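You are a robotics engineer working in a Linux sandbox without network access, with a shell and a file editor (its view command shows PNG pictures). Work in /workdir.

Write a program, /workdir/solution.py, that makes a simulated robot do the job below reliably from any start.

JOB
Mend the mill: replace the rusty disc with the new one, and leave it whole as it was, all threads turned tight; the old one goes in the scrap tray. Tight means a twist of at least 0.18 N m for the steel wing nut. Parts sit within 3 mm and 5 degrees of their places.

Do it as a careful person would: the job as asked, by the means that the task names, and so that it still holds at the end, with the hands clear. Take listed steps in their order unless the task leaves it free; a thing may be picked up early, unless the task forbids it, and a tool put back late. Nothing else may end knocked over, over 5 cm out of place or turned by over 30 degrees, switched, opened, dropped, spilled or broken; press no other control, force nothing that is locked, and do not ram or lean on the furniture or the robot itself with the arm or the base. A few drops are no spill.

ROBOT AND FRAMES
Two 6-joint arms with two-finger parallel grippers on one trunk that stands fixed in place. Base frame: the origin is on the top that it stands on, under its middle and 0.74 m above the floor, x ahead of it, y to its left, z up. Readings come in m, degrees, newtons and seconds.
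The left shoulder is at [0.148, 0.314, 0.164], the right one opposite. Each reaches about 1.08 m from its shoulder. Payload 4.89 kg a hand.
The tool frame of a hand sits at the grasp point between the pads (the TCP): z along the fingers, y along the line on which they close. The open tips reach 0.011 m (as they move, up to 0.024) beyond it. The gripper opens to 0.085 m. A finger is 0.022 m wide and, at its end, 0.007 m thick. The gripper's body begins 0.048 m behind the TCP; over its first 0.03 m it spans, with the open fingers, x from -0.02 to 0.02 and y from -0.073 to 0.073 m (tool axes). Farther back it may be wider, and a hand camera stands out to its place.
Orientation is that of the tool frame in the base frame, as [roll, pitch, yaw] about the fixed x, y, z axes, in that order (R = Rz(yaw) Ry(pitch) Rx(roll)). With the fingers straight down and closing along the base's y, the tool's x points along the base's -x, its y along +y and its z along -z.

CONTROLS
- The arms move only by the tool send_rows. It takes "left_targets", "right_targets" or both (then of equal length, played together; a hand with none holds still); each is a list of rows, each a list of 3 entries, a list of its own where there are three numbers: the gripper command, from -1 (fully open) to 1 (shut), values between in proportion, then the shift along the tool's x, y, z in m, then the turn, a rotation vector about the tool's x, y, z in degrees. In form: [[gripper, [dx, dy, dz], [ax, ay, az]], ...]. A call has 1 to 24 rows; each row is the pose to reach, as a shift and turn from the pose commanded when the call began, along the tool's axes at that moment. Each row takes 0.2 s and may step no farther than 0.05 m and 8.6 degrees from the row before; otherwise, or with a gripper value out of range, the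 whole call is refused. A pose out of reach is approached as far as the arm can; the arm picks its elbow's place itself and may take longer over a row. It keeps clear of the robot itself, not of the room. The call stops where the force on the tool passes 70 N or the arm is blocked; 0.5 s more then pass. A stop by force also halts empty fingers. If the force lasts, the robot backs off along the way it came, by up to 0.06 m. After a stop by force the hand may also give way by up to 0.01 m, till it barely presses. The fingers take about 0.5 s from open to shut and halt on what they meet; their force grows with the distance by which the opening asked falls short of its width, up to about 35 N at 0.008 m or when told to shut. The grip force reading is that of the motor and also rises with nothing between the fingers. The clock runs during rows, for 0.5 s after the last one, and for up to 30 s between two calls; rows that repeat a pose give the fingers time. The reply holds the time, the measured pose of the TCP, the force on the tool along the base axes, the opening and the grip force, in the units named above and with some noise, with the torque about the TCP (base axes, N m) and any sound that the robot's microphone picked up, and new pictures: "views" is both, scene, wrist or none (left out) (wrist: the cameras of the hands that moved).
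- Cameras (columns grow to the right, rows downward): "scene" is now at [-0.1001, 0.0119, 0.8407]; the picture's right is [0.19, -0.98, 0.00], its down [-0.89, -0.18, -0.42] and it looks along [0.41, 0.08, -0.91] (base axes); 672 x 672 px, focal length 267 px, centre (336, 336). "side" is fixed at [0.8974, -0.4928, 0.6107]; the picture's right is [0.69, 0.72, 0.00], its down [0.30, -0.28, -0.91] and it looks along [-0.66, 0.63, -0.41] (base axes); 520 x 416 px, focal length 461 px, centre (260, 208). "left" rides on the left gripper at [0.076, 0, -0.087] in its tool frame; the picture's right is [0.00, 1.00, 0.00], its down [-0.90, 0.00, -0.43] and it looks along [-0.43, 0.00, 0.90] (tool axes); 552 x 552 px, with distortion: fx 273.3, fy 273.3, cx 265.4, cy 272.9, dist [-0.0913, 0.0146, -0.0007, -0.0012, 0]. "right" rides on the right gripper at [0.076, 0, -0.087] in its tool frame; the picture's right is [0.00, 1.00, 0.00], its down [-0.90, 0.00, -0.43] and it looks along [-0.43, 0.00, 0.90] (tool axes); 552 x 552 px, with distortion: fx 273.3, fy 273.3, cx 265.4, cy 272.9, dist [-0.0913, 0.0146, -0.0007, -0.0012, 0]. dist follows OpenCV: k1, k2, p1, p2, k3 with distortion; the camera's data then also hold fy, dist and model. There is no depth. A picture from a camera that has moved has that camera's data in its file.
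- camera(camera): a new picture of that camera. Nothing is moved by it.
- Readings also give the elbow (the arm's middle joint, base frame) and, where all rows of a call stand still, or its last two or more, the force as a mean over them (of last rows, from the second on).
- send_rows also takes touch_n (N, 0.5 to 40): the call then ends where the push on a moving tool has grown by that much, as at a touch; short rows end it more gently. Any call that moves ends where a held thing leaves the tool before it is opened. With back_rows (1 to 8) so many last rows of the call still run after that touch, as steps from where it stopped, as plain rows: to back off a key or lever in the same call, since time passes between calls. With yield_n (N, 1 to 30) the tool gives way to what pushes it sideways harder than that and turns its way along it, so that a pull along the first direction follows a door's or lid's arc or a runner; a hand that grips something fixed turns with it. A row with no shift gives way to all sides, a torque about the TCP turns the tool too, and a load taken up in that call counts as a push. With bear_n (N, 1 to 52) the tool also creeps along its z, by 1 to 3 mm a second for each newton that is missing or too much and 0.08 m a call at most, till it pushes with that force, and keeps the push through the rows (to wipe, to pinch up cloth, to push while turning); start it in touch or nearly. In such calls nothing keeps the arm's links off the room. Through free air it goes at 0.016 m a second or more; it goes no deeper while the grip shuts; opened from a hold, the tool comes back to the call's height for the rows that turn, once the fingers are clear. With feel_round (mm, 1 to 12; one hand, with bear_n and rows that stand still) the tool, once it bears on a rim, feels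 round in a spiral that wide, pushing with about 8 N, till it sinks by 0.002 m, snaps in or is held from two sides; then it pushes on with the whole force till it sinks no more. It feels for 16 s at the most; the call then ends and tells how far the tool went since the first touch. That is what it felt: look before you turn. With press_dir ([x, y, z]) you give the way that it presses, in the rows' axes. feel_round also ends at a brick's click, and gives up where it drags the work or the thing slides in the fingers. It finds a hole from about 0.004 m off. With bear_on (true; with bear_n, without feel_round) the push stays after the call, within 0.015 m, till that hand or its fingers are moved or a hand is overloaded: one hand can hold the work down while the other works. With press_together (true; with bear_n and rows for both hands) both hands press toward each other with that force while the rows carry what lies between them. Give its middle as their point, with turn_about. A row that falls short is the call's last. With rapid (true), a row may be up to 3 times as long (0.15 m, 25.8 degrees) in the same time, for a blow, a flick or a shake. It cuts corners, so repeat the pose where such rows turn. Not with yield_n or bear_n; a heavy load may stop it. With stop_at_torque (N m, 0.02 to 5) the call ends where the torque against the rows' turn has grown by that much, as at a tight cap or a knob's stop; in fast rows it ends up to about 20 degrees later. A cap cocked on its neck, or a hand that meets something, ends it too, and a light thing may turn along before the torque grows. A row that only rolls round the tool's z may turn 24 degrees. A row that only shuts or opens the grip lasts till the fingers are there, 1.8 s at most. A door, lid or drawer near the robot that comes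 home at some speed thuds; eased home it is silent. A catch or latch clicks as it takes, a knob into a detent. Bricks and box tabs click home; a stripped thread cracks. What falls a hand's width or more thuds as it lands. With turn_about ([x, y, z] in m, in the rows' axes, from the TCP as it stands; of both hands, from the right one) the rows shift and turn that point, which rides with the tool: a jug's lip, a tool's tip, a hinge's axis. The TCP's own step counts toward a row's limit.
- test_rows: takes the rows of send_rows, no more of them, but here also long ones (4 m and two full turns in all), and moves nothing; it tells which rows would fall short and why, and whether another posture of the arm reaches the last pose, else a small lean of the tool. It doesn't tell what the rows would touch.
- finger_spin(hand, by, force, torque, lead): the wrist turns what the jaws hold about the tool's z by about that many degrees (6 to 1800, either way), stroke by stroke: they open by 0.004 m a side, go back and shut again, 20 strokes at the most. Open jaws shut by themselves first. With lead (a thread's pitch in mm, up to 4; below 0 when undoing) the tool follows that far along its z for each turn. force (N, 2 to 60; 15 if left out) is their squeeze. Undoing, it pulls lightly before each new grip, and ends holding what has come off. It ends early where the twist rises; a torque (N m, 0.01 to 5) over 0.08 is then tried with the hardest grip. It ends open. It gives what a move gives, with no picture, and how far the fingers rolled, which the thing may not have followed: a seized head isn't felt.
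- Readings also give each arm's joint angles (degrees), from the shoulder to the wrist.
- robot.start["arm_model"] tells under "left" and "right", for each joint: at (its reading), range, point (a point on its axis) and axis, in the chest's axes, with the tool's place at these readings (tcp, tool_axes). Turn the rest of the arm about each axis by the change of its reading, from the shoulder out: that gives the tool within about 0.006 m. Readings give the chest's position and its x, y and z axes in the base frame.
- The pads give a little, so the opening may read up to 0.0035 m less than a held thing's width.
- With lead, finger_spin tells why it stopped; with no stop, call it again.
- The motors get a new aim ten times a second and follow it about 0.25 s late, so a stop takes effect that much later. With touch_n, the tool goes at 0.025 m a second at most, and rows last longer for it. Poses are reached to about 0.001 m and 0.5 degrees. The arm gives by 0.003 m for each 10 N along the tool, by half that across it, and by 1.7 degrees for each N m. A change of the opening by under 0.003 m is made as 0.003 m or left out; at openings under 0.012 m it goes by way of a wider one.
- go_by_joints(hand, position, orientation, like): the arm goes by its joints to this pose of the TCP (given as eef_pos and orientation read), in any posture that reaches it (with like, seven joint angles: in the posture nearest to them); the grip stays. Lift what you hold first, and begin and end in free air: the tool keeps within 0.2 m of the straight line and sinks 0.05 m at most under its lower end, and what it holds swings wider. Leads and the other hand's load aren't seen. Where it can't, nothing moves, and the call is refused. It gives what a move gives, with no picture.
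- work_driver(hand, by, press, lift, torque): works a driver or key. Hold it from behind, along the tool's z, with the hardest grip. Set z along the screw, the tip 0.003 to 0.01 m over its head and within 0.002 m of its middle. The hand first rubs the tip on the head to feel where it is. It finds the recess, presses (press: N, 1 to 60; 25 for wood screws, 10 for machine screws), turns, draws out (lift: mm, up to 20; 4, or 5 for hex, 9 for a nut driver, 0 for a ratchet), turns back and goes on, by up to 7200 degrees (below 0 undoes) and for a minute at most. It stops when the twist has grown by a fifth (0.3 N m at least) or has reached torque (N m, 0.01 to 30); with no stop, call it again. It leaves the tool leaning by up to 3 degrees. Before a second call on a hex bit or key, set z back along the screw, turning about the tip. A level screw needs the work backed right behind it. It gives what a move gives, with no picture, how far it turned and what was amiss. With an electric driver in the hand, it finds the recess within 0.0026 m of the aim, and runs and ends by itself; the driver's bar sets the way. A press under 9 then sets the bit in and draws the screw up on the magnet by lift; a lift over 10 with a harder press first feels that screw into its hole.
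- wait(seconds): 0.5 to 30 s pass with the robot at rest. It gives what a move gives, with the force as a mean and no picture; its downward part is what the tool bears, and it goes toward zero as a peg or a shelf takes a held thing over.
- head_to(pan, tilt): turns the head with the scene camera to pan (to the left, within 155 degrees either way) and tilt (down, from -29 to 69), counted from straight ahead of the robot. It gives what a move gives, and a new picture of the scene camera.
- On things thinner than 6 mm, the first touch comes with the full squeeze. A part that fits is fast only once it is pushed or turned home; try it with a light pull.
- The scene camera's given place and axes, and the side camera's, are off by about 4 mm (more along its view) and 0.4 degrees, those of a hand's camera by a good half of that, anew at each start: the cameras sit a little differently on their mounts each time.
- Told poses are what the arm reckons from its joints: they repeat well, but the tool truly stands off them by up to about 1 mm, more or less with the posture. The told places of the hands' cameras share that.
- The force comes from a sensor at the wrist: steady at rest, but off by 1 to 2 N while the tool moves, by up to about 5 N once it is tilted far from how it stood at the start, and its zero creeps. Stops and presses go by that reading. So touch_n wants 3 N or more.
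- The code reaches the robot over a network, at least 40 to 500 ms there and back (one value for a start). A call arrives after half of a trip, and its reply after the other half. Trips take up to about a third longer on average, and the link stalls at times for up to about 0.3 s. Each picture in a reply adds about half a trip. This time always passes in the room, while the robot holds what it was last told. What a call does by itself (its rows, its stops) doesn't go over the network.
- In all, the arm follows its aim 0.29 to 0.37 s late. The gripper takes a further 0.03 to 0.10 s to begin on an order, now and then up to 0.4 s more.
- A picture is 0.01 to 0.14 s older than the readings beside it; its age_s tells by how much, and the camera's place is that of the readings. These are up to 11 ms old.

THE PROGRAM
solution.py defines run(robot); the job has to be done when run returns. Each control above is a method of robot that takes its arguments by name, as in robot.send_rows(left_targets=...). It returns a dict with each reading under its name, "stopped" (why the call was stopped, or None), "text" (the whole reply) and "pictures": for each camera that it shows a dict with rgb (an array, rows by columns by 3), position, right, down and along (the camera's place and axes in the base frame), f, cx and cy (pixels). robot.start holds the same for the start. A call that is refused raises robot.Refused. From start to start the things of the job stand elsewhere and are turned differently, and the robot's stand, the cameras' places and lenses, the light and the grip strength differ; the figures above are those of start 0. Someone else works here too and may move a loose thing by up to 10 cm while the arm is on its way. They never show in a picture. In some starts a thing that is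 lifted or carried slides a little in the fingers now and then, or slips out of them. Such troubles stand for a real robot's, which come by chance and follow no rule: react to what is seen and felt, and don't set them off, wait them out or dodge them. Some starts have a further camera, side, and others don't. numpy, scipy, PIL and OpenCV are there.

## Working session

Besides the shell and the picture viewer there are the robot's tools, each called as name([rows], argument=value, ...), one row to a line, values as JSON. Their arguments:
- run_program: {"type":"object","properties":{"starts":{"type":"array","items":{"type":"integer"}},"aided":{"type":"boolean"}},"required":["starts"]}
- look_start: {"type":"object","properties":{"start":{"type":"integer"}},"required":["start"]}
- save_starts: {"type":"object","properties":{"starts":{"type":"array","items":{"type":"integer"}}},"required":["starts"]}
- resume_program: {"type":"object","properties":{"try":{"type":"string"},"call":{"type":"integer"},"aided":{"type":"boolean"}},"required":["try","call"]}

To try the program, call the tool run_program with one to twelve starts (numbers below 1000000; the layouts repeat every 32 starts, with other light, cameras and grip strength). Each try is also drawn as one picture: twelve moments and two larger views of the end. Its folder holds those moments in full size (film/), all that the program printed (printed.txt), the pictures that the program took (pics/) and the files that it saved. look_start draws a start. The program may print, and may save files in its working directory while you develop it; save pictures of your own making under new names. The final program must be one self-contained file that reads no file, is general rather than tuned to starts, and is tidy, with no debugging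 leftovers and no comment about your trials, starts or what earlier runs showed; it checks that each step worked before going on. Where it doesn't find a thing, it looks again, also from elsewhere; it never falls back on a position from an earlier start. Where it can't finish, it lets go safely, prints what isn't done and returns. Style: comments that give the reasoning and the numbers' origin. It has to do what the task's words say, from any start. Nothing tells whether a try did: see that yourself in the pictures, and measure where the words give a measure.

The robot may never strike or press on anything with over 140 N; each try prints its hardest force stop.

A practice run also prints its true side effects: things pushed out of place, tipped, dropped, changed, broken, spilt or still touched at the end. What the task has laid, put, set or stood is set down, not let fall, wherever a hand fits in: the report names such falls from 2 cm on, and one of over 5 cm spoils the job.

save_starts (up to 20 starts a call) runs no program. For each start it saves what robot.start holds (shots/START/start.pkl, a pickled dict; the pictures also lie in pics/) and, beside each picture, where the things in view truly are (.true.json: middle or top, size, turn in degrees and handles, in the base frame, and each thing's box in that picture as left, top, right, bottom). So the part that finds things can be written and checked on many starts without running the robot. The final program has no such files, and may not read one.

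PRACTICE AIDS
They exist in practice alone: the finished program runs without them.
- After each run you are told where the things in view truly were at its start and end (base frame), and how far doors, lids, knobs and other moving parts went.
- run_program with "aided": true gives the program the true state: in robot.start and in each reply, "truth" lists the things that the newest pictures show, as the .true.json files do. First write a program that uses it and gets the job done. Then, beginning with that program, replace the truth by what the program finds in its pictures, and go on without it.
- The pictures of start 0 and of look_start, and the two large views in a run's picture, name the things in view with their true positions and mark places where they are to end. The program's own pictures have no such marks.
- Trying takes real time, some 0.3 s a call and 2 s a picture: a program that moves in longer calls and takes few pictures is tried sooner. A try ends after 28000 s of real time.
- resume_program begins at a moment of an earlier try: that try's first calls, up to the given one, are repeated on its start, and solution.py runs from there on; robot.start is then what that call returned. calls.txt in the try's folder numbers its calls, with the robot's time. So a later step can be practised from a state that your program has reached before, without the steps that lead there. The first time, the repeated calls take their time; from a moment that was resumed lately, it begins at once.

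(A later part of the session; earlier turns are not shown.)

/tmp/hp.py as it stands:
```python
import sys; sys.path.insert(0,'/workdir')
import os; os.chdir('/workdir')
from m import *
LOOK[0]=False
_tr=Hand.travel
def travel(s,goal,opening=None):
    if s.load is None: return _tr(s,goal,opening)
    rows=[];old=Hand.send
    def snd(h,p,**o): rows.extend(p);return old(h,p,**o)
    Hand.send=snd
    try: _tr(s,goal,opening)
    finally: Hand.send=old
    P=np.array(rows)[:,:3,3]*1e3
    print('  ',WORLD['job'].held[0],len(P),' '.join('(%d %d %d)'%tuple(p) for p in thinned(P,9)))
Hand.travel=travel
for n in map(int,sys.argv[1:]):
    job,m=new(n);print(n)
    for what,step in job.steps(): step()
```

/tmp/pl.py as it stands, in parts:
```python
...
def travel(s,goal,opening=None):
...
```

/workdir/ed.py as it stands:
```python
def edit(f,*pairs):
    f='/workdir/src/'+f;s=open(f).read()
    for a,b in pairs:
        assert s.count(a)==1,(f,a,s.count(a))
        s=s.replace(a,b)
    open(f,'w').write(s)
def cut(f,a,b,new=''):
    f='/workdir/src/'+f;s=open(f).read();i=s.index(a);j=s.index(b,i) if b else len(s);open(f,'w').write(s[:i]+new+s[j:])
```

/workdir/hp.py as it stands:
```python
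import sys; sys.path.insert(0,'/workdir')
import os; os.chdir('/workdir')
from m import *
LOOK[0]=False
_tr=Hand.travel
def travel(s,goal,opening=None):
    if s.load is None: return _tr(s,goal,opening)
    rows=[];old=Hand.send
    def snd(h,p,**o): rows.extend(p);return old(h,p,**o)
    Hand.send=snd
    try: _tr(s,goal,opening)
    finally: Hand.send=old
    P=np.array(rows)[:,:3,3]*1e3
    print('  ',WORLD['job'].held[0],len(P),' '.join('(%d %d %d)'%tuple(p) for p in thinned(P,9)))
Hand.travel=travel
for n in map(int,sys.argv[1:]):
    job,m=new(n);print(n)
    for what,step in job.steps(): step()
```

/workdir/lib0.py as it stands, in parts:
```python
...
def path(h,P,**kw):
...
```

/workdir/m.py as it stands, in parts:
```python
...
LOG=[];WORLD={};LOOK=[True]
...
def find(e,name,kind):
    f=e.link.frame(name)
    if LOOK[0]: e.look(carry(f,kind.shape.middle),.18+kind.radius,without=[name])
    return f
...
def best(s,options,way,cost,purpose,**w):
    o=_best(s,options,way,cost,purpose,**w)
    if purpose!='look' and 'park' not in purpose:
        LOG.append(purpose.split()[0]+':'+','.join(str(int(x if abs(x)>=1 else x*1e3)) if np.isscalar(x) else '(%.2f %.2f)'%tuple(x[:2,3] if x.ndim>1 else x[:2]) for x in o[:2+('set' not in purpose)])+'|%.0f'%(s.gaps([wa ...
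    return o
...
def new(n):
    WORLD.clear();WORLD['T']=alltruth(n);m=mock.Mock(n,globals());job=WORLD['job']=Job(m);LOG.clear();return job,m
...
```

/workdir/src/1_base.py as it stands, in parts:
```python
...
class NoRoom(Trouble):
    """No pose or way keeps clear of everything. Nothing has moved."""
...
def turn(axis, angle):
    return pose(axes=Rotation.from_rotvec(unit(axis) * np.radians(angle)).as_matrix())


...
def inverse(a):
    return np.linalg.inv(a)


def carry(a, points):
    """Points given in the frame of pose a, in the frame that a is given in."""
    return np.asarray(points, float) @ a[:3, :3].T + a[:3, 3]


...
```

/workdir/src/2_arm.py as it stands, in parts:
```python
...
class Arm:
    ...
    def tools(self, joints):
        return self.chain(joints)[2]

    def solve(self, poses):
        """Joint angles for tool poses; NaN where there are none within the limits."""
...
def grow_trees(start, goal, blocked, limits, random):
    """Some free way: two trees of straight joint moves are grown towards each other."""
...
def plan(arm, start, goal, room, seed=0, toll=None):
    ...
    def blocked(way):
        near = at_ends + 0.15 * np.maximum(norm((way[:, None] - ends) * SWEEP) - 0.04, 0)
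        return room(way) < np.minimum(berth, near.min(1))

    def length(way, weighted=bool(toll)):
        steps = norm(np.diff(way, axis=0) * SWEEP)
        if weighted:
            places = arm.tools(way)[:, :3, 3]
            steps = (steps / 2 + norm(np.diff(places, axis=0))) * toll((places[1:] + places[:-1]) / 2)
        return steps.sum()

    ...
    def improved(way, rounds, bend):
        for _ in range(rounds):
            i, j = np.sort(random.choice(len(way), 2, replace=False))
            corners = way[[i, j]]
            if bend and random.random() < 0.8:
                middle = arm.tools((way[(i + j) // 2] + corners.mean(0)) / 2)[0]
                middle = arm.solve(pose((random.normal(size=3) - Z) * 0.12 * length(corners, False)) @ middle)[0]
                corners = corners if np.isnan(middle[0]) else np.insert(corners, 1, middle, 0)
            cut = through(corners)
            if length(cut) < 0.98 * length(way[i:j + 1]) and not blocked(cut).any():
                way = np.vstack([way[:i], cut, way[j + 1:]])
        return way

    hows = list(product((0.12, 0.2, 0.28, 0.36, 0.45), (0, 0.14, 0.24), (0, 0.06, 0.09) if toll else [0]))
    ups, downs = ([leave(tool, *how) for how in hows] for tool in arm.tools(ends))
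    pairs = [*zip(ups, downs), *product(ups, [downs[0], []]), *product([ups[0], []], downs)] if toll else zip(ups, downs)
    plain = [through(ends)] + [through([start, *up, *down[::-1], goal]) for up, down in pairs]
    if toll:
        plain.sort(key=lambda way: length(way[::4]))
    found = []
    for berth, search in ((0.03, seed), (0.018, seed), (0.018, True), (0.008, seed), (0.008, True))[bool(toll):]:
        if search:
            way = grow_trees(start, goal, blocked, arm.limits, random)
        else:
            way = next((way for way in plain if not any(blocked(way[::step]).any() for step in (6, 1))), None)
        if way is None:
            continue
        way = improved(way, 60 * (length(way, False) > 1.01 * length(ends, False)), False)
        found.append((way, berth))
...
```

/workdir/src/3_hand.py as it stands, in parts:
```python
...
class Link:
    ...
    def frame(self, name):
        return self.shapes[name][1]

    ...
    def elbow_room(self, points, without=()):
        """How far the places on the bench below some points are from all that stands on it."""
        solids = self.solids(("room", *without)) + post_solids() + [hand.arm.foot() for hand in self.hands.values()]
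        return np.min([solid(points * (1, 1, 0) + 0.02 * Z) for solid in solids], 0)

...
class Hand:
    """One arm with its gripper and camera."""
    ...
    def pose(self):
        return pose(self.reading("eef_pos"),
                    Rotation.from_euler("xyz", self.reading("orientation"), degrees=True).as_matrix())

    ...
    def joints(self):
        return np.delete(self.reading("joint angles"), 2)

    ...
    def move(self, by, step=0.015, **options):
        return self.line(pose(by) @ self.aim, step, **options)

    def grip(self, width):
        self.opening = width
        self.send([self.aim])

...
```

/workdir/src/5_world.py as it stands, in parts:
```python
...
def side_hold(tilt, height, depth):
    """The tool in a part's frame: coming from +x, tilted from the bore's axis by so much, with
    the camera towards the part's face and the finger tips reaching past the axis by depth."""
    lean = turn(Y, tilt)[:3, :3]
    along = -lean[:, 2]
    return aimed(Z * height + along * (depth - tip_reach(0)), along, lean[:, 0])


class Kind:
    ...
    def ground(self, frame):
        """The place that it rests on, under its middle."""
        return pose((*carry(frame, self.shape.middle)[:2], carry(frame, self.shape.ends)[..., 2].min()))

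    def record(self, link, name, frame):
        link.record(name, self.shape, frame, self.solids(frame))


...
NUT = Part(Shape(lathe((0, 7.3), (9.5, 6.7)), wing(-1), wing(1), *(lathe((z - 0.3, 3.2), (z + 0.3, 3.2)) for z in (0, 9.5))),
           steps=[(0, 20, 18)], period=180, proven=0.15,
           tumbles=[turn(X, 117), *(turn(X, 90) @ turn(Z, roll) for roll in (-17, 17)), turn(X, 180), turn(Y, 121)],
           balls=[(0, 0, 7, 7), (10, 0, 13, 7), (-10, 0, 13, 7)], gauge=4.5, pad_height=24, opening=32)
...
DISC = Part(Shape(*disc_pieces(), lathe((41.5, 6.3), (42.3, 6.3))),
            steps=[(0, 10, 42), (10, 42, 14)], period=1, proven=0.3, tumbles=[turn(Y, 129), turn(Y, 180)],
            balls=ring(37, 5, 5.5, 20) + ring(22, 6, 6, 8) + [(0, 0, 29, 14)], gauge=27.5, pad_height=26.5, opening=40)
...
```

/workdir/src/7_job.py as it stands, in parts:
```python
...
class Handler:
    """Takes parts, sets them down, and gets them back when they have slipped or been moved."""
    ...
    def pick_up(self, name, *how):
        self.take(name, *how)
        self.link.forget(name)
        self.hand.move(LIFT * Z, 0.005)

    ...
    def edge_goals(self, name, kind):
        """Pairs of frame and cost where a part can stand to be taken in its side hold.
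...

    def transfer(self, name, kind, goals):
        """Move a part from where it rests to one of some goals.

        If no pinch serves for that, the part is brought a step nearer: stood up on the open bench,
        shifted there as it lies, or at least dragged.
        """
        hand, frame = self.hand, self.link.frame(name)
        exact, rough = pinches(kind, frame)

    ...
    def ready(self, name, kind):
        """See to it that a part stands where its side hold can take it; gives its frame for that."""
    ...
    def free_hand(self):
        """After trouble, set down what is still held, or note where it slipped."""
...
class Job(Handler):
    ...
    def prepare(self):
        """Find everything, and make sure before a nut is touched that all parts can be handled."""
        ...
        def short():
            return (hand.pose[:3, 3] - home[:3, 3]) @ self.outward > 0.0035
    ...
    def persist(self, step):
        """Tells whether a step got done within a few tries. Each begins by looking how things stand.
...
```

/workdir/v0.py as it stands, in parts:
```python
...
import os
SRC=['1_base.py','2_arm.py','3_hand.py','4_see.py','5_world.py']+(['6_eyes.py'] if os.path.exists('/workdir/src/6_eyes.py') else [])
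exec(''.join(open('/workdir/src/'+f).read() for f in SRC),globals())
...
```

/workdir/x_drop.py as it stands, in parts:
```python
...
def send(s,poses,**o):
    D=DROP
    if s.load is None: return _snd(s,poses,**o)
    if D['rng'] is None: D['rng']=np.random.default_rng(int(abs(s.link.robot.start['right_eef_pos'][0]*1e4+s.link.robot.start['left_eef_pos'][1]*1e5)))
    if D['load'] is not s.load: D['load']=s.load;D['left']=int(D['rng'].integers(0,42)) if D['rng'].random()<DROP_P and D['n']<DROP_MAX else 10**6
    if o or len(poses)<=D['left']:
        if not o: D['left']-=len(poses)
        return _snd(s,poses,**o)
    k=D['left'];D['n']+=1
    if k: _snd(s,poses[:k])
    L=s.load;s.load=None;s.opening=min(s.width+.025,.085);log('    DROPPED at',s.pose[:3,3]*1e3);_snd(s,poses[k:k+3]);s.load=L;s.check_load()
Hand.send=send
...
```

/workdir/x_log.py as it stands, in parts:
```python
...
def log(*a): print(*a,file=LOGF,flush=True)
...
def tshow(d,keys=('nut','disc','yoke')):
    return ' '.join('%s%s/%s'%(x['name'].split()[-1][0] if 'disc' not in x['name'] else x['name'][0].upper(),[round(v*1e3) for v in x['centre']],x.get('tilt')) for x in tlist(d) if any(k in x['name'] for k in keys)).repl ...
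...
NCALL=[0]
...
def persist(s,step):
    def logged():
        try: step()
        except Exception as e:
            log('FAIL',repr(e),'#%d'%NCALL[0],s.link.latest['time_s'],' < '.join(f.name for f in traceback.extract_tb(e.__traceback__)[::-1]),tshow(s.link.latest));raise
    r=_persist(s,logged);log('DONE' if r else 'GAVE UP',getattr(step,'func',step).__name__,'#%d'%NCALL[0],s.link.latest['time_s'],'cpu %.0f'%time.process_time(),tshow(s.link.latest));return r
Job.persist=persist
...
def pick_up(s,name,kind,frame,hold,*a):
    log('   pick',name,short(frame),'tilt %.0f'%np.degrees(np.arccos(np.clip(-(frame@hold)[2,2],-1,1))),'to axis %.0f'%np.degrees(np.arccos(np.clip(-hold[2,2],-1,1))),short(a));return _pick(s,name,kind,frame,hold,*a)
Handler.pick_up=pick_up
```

```bash
cd /workdir; cat > /tmp/e8.py <<'EOF'
import sys; sys.path.insert(0,'/workdir')
from ed import *
cut('2_arm.py','''    found = []
    for berth, search''',None,'''    found, berths = [], (0.018, 0.011) if toll else (0.03, 0.018)
    for count, (berth, search) in enumerate([*product(berths, [seed]), (0.018, True), (0.008, seed), (0.008, True)]):
        if count > bool(toll) and any(length(way, False) < 1.6 * length(ends, False) + 0.6 for way, _ in found):
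            break
        if search:
            way = grow_trees(start, goal, blocked, arm.limits, random)
        else:
            way = next((way for way in plain if not any(blocked(way[::step]).any() for step in (6, 1))), None)
        if way is not None:
            found.append((improved(way, 60 * (length(way, False) > 1.01 * length(ends, False)), False), berth))
    if not found:
        return None
    way, berth = min(found, key=lambda entry: length(entry[0]) * (1 - 10 * entry[1]))
    return improved(way, 400, True) if toll else way


''')
edit('2_arm.py',('''                middle = arm.tools((way[(i + j) // 2] + corners.mean(0)) / 2)[0]
                middle = arm.solve(pose((random.normal(size=3) - Z) * 0.12 * length(corners, False)) @ middle)[0]
''','''                middle, size = arm.tools((way[(i + j) // 2] + corners.mean(0)) / 2)[0], length(corners, False)
                middle = pose((random.normal(size=3) - Z) * 0.12 * size) @ middle @ turn(random.normal(size=3), 30 * size)
                middle = arm.solve(middle)[0]
'''))
EOF
python3 /tmp/e8.py; tail -5 src/2_arm.py | cat -A | cut -c1-60; head -2 src/3_hand.py; sed -i "s/print('  ',WORLD\['job'\].held\[0\],len(P),.*/print('  ',WORLD['job'].held[0],len(P),' '.join('(%d %d %d)'%tuple(p) for p in thinned(P,7)))/" hp.py; (timeout 570 python3 hp.py 1 19 > /tmp/h1.txt 2>&1 &); timeout 570 python3 hp.py 3 17; sleep 25; cat /tmp/h1.txt
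```

```text
        return None$
    way, berth = min(found, key=lambda entry: length(entry[0
    return improved(way, 400, True) if toll else way$
$
$
# ---------------------------------------------------------------- moving a hand

3
   new disc 29 (319 11 79) (263 -40 74) (213 -70 67) (158 -80 76) (94 -97 76) (40 -118 75) (-4 -140 75)
   first nut 56 (51 158 187) (92 46 178) (109 -76 95) (57 -171 43) (29 -205 41) (9 -228 49) (-10 -238 61)
   second nut 45 (46 47 182) (85 -45 151) (70 -183 77) (18 -240 89) (-6 -276 111) (-28 -299 97) (-33 -308 61)
   rusty disc 32 (66 104 189) (67 134 200) (69 162 206) (69 192 202) (65 215 185) (58 234 162) (38 190 84)
   new disc 51 (-8 -139 63) (33 -165 85) (69 -190 111) (85 -182 136) (94 -94 187) (86 21 218) (65 102 195)
   first nut 50 (-8 -237 55) (10 -223 53) (32 -198 56) (58 -164 64) (84 -61 135) (82 75 211) (23 167 171)
   second nut 42 (-33 -306 61) (-20 -291 68) (6 -275 59) (31 -250 53) (65 -204 61) (103 -77 137) (29 63 177)
17
   new disc 27 (255 -184 72) (207 -187 100) (131 -180 125) (76 -183 133) (25 -167 134) (-1 -133 105) (-4 -130 75)
   first nut 53 (36 39 197) (58 -71 249) (73 -188 274) (76 -250 229) (65 -244 125) (27 -228 101) (-21 -230 61)
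   second nut 30 (18 -116 161) (-4 -151 123) (-18 -190 95) (-23 -221 79) (-23 -257 66) (-18 -287 61) (-10 -308 61)
   rusty disc 33 (69 -46 211) (68 -13 258) (114 55 260) (129 102 217) (101 123 173) (61 143 119) (36 151 77)
   new disc 30 (-9 -131 68) (17 -144 108) (34 -154 134) (43 -150 151) (53 -143 176) (62 -120 202) (63 -50 195)
   first nut 46 (-19 -226 64) (7 -209 142) (39 -221 222) (61 -247 275) (66 -199 275) (57 -39 253) (29 46 169)
   second nut 30 (-12 -304 55) (-22 -278 46) (-25 -257 51) (-24 -252 52) (-19 -194 85) (-1 -147 125) (23 -110 172)
1
   new disc 24 (113 -234 72) (105 -215 73) (91 -196 74) (71 -177 74) (53 -163 74) (21 -149 74) (-6 -141 74)
   first nut 56 (34 67 178) (81 -26 192) (96 -110 152) (78 -231 68) (53 -247 61) (22 -243 62) (-10 -240 61)
   second nut 29 (16 -79 160) (-16 -124 117) (-33 -166 87) (-40 -217 65) (-38 -256 56) (-32 -281 56) (-25 -300 61)
   rusty disc 31 (69 3 201) (87 42 227) (92 96 227) (102 133 206) (111 167 175) (107 204 131) (93 231 84)
   new disc 36 (-15 -143 57) (0 -178 70) (31 -157 79) (77 -139 97) (108 -88 176) (89 -27 239) (65 -3 195)
   first nut 47 (-8 -239 64) (18 -235 79) (39 -230 89) (64 -222 101) (82 -161 147) (80 -20 203) (23 82 165)
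   second nut 35 (-27 -296 54) (-29 -275 49) (-22 -258 47) (-11 -226 51) (1 -174 78) (-6 -137 110) (23 -71 170)
19
   new disc 27 (22 -116 70) (18 -121 71) (12 -127 72) (8 -133 73) (4 -138 74) (0 -145 74) (-4 -150 75)
   first nut 46 (44 111 179) (89 -7 186) (101 -127 119) (64 -236 81) (37 -249 77) (9 -248 69) (-10 -248 61)
   second nut 40 (16 -50 157) (-24 -94 100) (-51 -157 60) (-56 -220 49) (-51 -260 45) (-43 -289 48) (-35 -310 62)
   rusty disc 33 (65 57 193) (61 77 201) (68 112 209) (74 139 207) (77 163 195) (75 183 162) (63 154 86)
   new disc 42 (-13 -145 61) (16 -141 68) (56 -123 152) (92 -78 262) (104 21 308) (93 103 279) (64 55 198)
   first nut 46 (-8 -246 57) (14 -233 70) (38 -219 84) (62 -201 96) (91 -122 150) (84 35 209) (23 125 169)
   second nut 37 (-34 -309 55) (-37 -295 48) (-43 -270 47) (-46 -227 51) (-32 -156 75) (-1 -85 123) (25 -46 169)
```

```bash
cd /workdir; cat > x_test.py <<'EOF'

# development only: drops parts near tight places and gets them back
FORCE=[0]
_drag=Handler.drag
def drag(s,hand,name,kind):
    if FORCE[0]==2 and hand is s.hand: raise NoRoom('forced')
    f=s.link.frame(name);t0=tshow(s.link.latest,(name[-3:],));_drag(s,hand,name,kind)
    log('   DRAG',hand.name,name,short(f),'->',short(s.link.frame(name)),'tilt %.0f'%np.degrees(np.arccos(-hand.aim[2,2])),'#%d'%NCALL[0])
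Handler.drag=drag
_choices=Hand.choices
def choices(s,options,way,cost,*a,**k):
    if FORCE[0] and sys._getframe(1).f_code.co_name=='transfer': return iter(())
    return _choices(s,options,way,cost,*a,**k)
Hand.choices=choices
def run(robot):
    job=Job(robot);link=job.link;rng=np.random.default_rng(int(abs(robot.start['right_eef_pos'][0]*1e4+robot.start['left_eef_pos'][1]*1e5)))
    for step in (job.prepare,lambda:job.ready('new disc',DISC),partial(job.undo_nut,'first nut')):
        if not job.persist(step): return
    hand=job.hand;sg=np.sign(hand.arm.shoulder[1]);res=[]
    for i in range(6):
        name,kind=('first nut',NUT) if i<4 else ('new disc',DISC)
        if link.latest['time_s']>1050: break
        def drop():
            job.pick_up(name,kind,job.ready(name,kind),job.holds[name],kind.opening,kind.gauge);hand.move(.02*Z)
            P=[]
            while len(P)<12:
                p=carry(job.eyes.bench,(-rng.uniform(.13,.33),0,0));p[1]=sg*rng.uniform(.03,.34)
                if kind.radius+.01<link.elbow_room(p)<kind.radius+.06: P.append(p+Z*rng.uniform(.07,.11))
            T=[(pose(p)@turn(Z,a)@side_hold(t,0,.024),k*.01+1e-5*t+.002*rng.random()) for k,p in enumerate(P) for a in range(0,360,45) for t in (0,25,45)]
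            tool,_=hand.best(T,lambda t,c:[t],lambda t,c:c,'look',width=.06,least=.012)
            hand.travel(tool);hand.load=None;hand.grip(hand.width+.025);log('    DROPPED at',tool[:3,3]*1e3);hand.grip(hand.opening);job.free_hand()
        def probe():
            f=job.eyes.find(name,kind);FORCE[0]=1+(i in(1,4));link.doubt=.01
            try: job.transfer(name,kind,[])
            finally: FORCE[0]=0
        try:
            job.free_hand();drop();probe();job.eyes.find(name,kind)
        except Trouble as e: log('TEST',repr(e),'#%d'%NCALL[0],tshow(link.latest));res.append('T')
        ok=False
        for k in range(3):
            link.doubt=.003*k
            try: job.free_hand();job.ready(name,kind);ok=True;break
            except Trouble as e:
                log('FAIL',repr(e),'#%d'%NCALL[0],tshow(link.latest));res.append('f')
                if link.latest['time_s']>1200: break
        res.append('ok' if ok else 'LOST');log('CYCLE',i,ok,link.latest['time_s'])
        if not ok: break
    print(res)
EOF
cat > /tmp/tt.py <<'EOF'
import sys; sys.path.insert(0,'/workdir')
import os; os.chdir('/workdir')
from m import *
n=int(sys.argv[1]);LOOK[0]=False;rng=np.random.default_rng(n)
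job,mm=new(n);job.prepare();link=job.link;e=job.eyes
for name,kind,p,att in [('first nut',NUT,(0.05,-0.2),turn(X,180)),('first nut',NUT,(0.053,-0.336),turn(X,117)),('first nut',NUT,(0.087,-0.319),np.eye(4)),('first nut',NUT,(0.125,-0.06),np.eye(4)),('first nut',NUT,(0.2,-0.07),turn(X,117)),
   ('new disc',DISC,(0.05,-0.2),turn(Y,180)),('new disc',DISC,(0.123,0.072),np.eye(4)),('new disc',DISC,(0.17,-0.09),turn(Y,129))]:
    f=turn(Z,rng.uniform(0,360))@att;old=link.frame(name);kind.record(link,name,pose((*p,0))@inverse(kind.ground(f))@f);LOG.clear();t=time.time()
    try: job.transfer(name,kind,job.edge_goals(name,kind));r='ok'
    except Trouble as x: r='FAIL '+str(x);job.held=job.hand.load=None
    print(name,p,r,link.frame(name)[:3,3],LOG,'cpu %.0f'%(time.time()-t),job.hand.joints[0],flush=True);kind.record(link,name,old)
EOF
timeout 570 python3 /tmp/tt.py 1
```

```text
first nut (0.05, -0.2) ok [-0.   -0.17  0.02] ['get:(0.06 -0.20),(-0.05 0.03),-22|18'] cpu 1 49.73070389229747
first nut (0.053, -0.336) FAIL there is no room to get at the first nut [ 0.06 -0.33  0.01] [] cpu 3 120.0
first nut (0.087, -0.319) ok [-0.   -0.14  0.  ] ['set:(-0.00 -0.14),0|10'] cpu 6 111.54408941133505
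first nut (0.125, -0.06) ok [ 0.09 -0.11  0.  ] ['get:(0.14 -0.07),(-0.03 -0.05),-19|13'] cpu 4 8.10233339255933
first nut (0.2, -0.07) ok [ 0.19 -0.13  0.01] ['get:(0.21 -0.08),(-0.00 -0.06),-13|8'] cpu 2 -0.8340291592279243
new disc (0.05, -0.2) ok [ 0.11 -0.2   0.04] ['get:(0.06 -0.20),(0.06 0.00),-34|26'] cpu 1 25.698068710136027
new disc (0.123, 0.072) ok [-0.   -0.14  0.  ] ['set:(-0.00 -0.14),0|18'] cpu 11 109.92177400774654
new disc (0.17, -0.09) ok [ 0.15 -0.15  0.04] ['get:(0.17 -0.10),(-0.03 -0.05),-21|27'] cpu 2 21.034261475173423
```

```bash
cd /workdir; ls; wc -l src/*.py
```

```text
__pycache__
build.sh
cy.py
dm.py
dz.py
dz2.py
dz3.py
e1.py
e10.py
e11.py
e12.py
e13.py
e14.py
e15.py
e2.py
e3.py
e4.py
e5.py
e6.py
e7.py
e8.py
e9.py
ed.py
fd.py
fe.py
fs.py
h.py
hp.py
kin.py
last.sh
lg.sh
lib0.py
m.py
mock.py
mont.py
nat.py
nutdata.py
old
pics
pk.py
rc.py
rmap.py
runs
sh.py
sh2.py
shots
solution.py
src
start0
t.py
t_fit.py
t_fit2.py
t_fit3.py
t_kin.py
t_pawl.py
t_pawl2.py
t_plan.py
t_why.py
tab.py
v
v0.py
v1.py
v10.py
v11.py
v12.py
v13.py
v14.py
v15.py
v16.py
v17.py
v18.py
v19.py
v2.py
v3.py
v4.py
v5.py
v6.py
v7.py
v8.py
v9.py
vis.py
w1.py
x_blk.py
x_drop.py
x_gap.py
x_log.py
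x_mock.py
x_p2.py
x_probe.py
x_run.py
x_test.py
x_truth.py
   116 src/1_base.py
   300 src/2_arm.py
   231 src/3_hand.py
   244 src/4_see.py
   216 src/5_world.py
   302 src/6_eyes.py
   599 src/7_job.py
  2008 total
```

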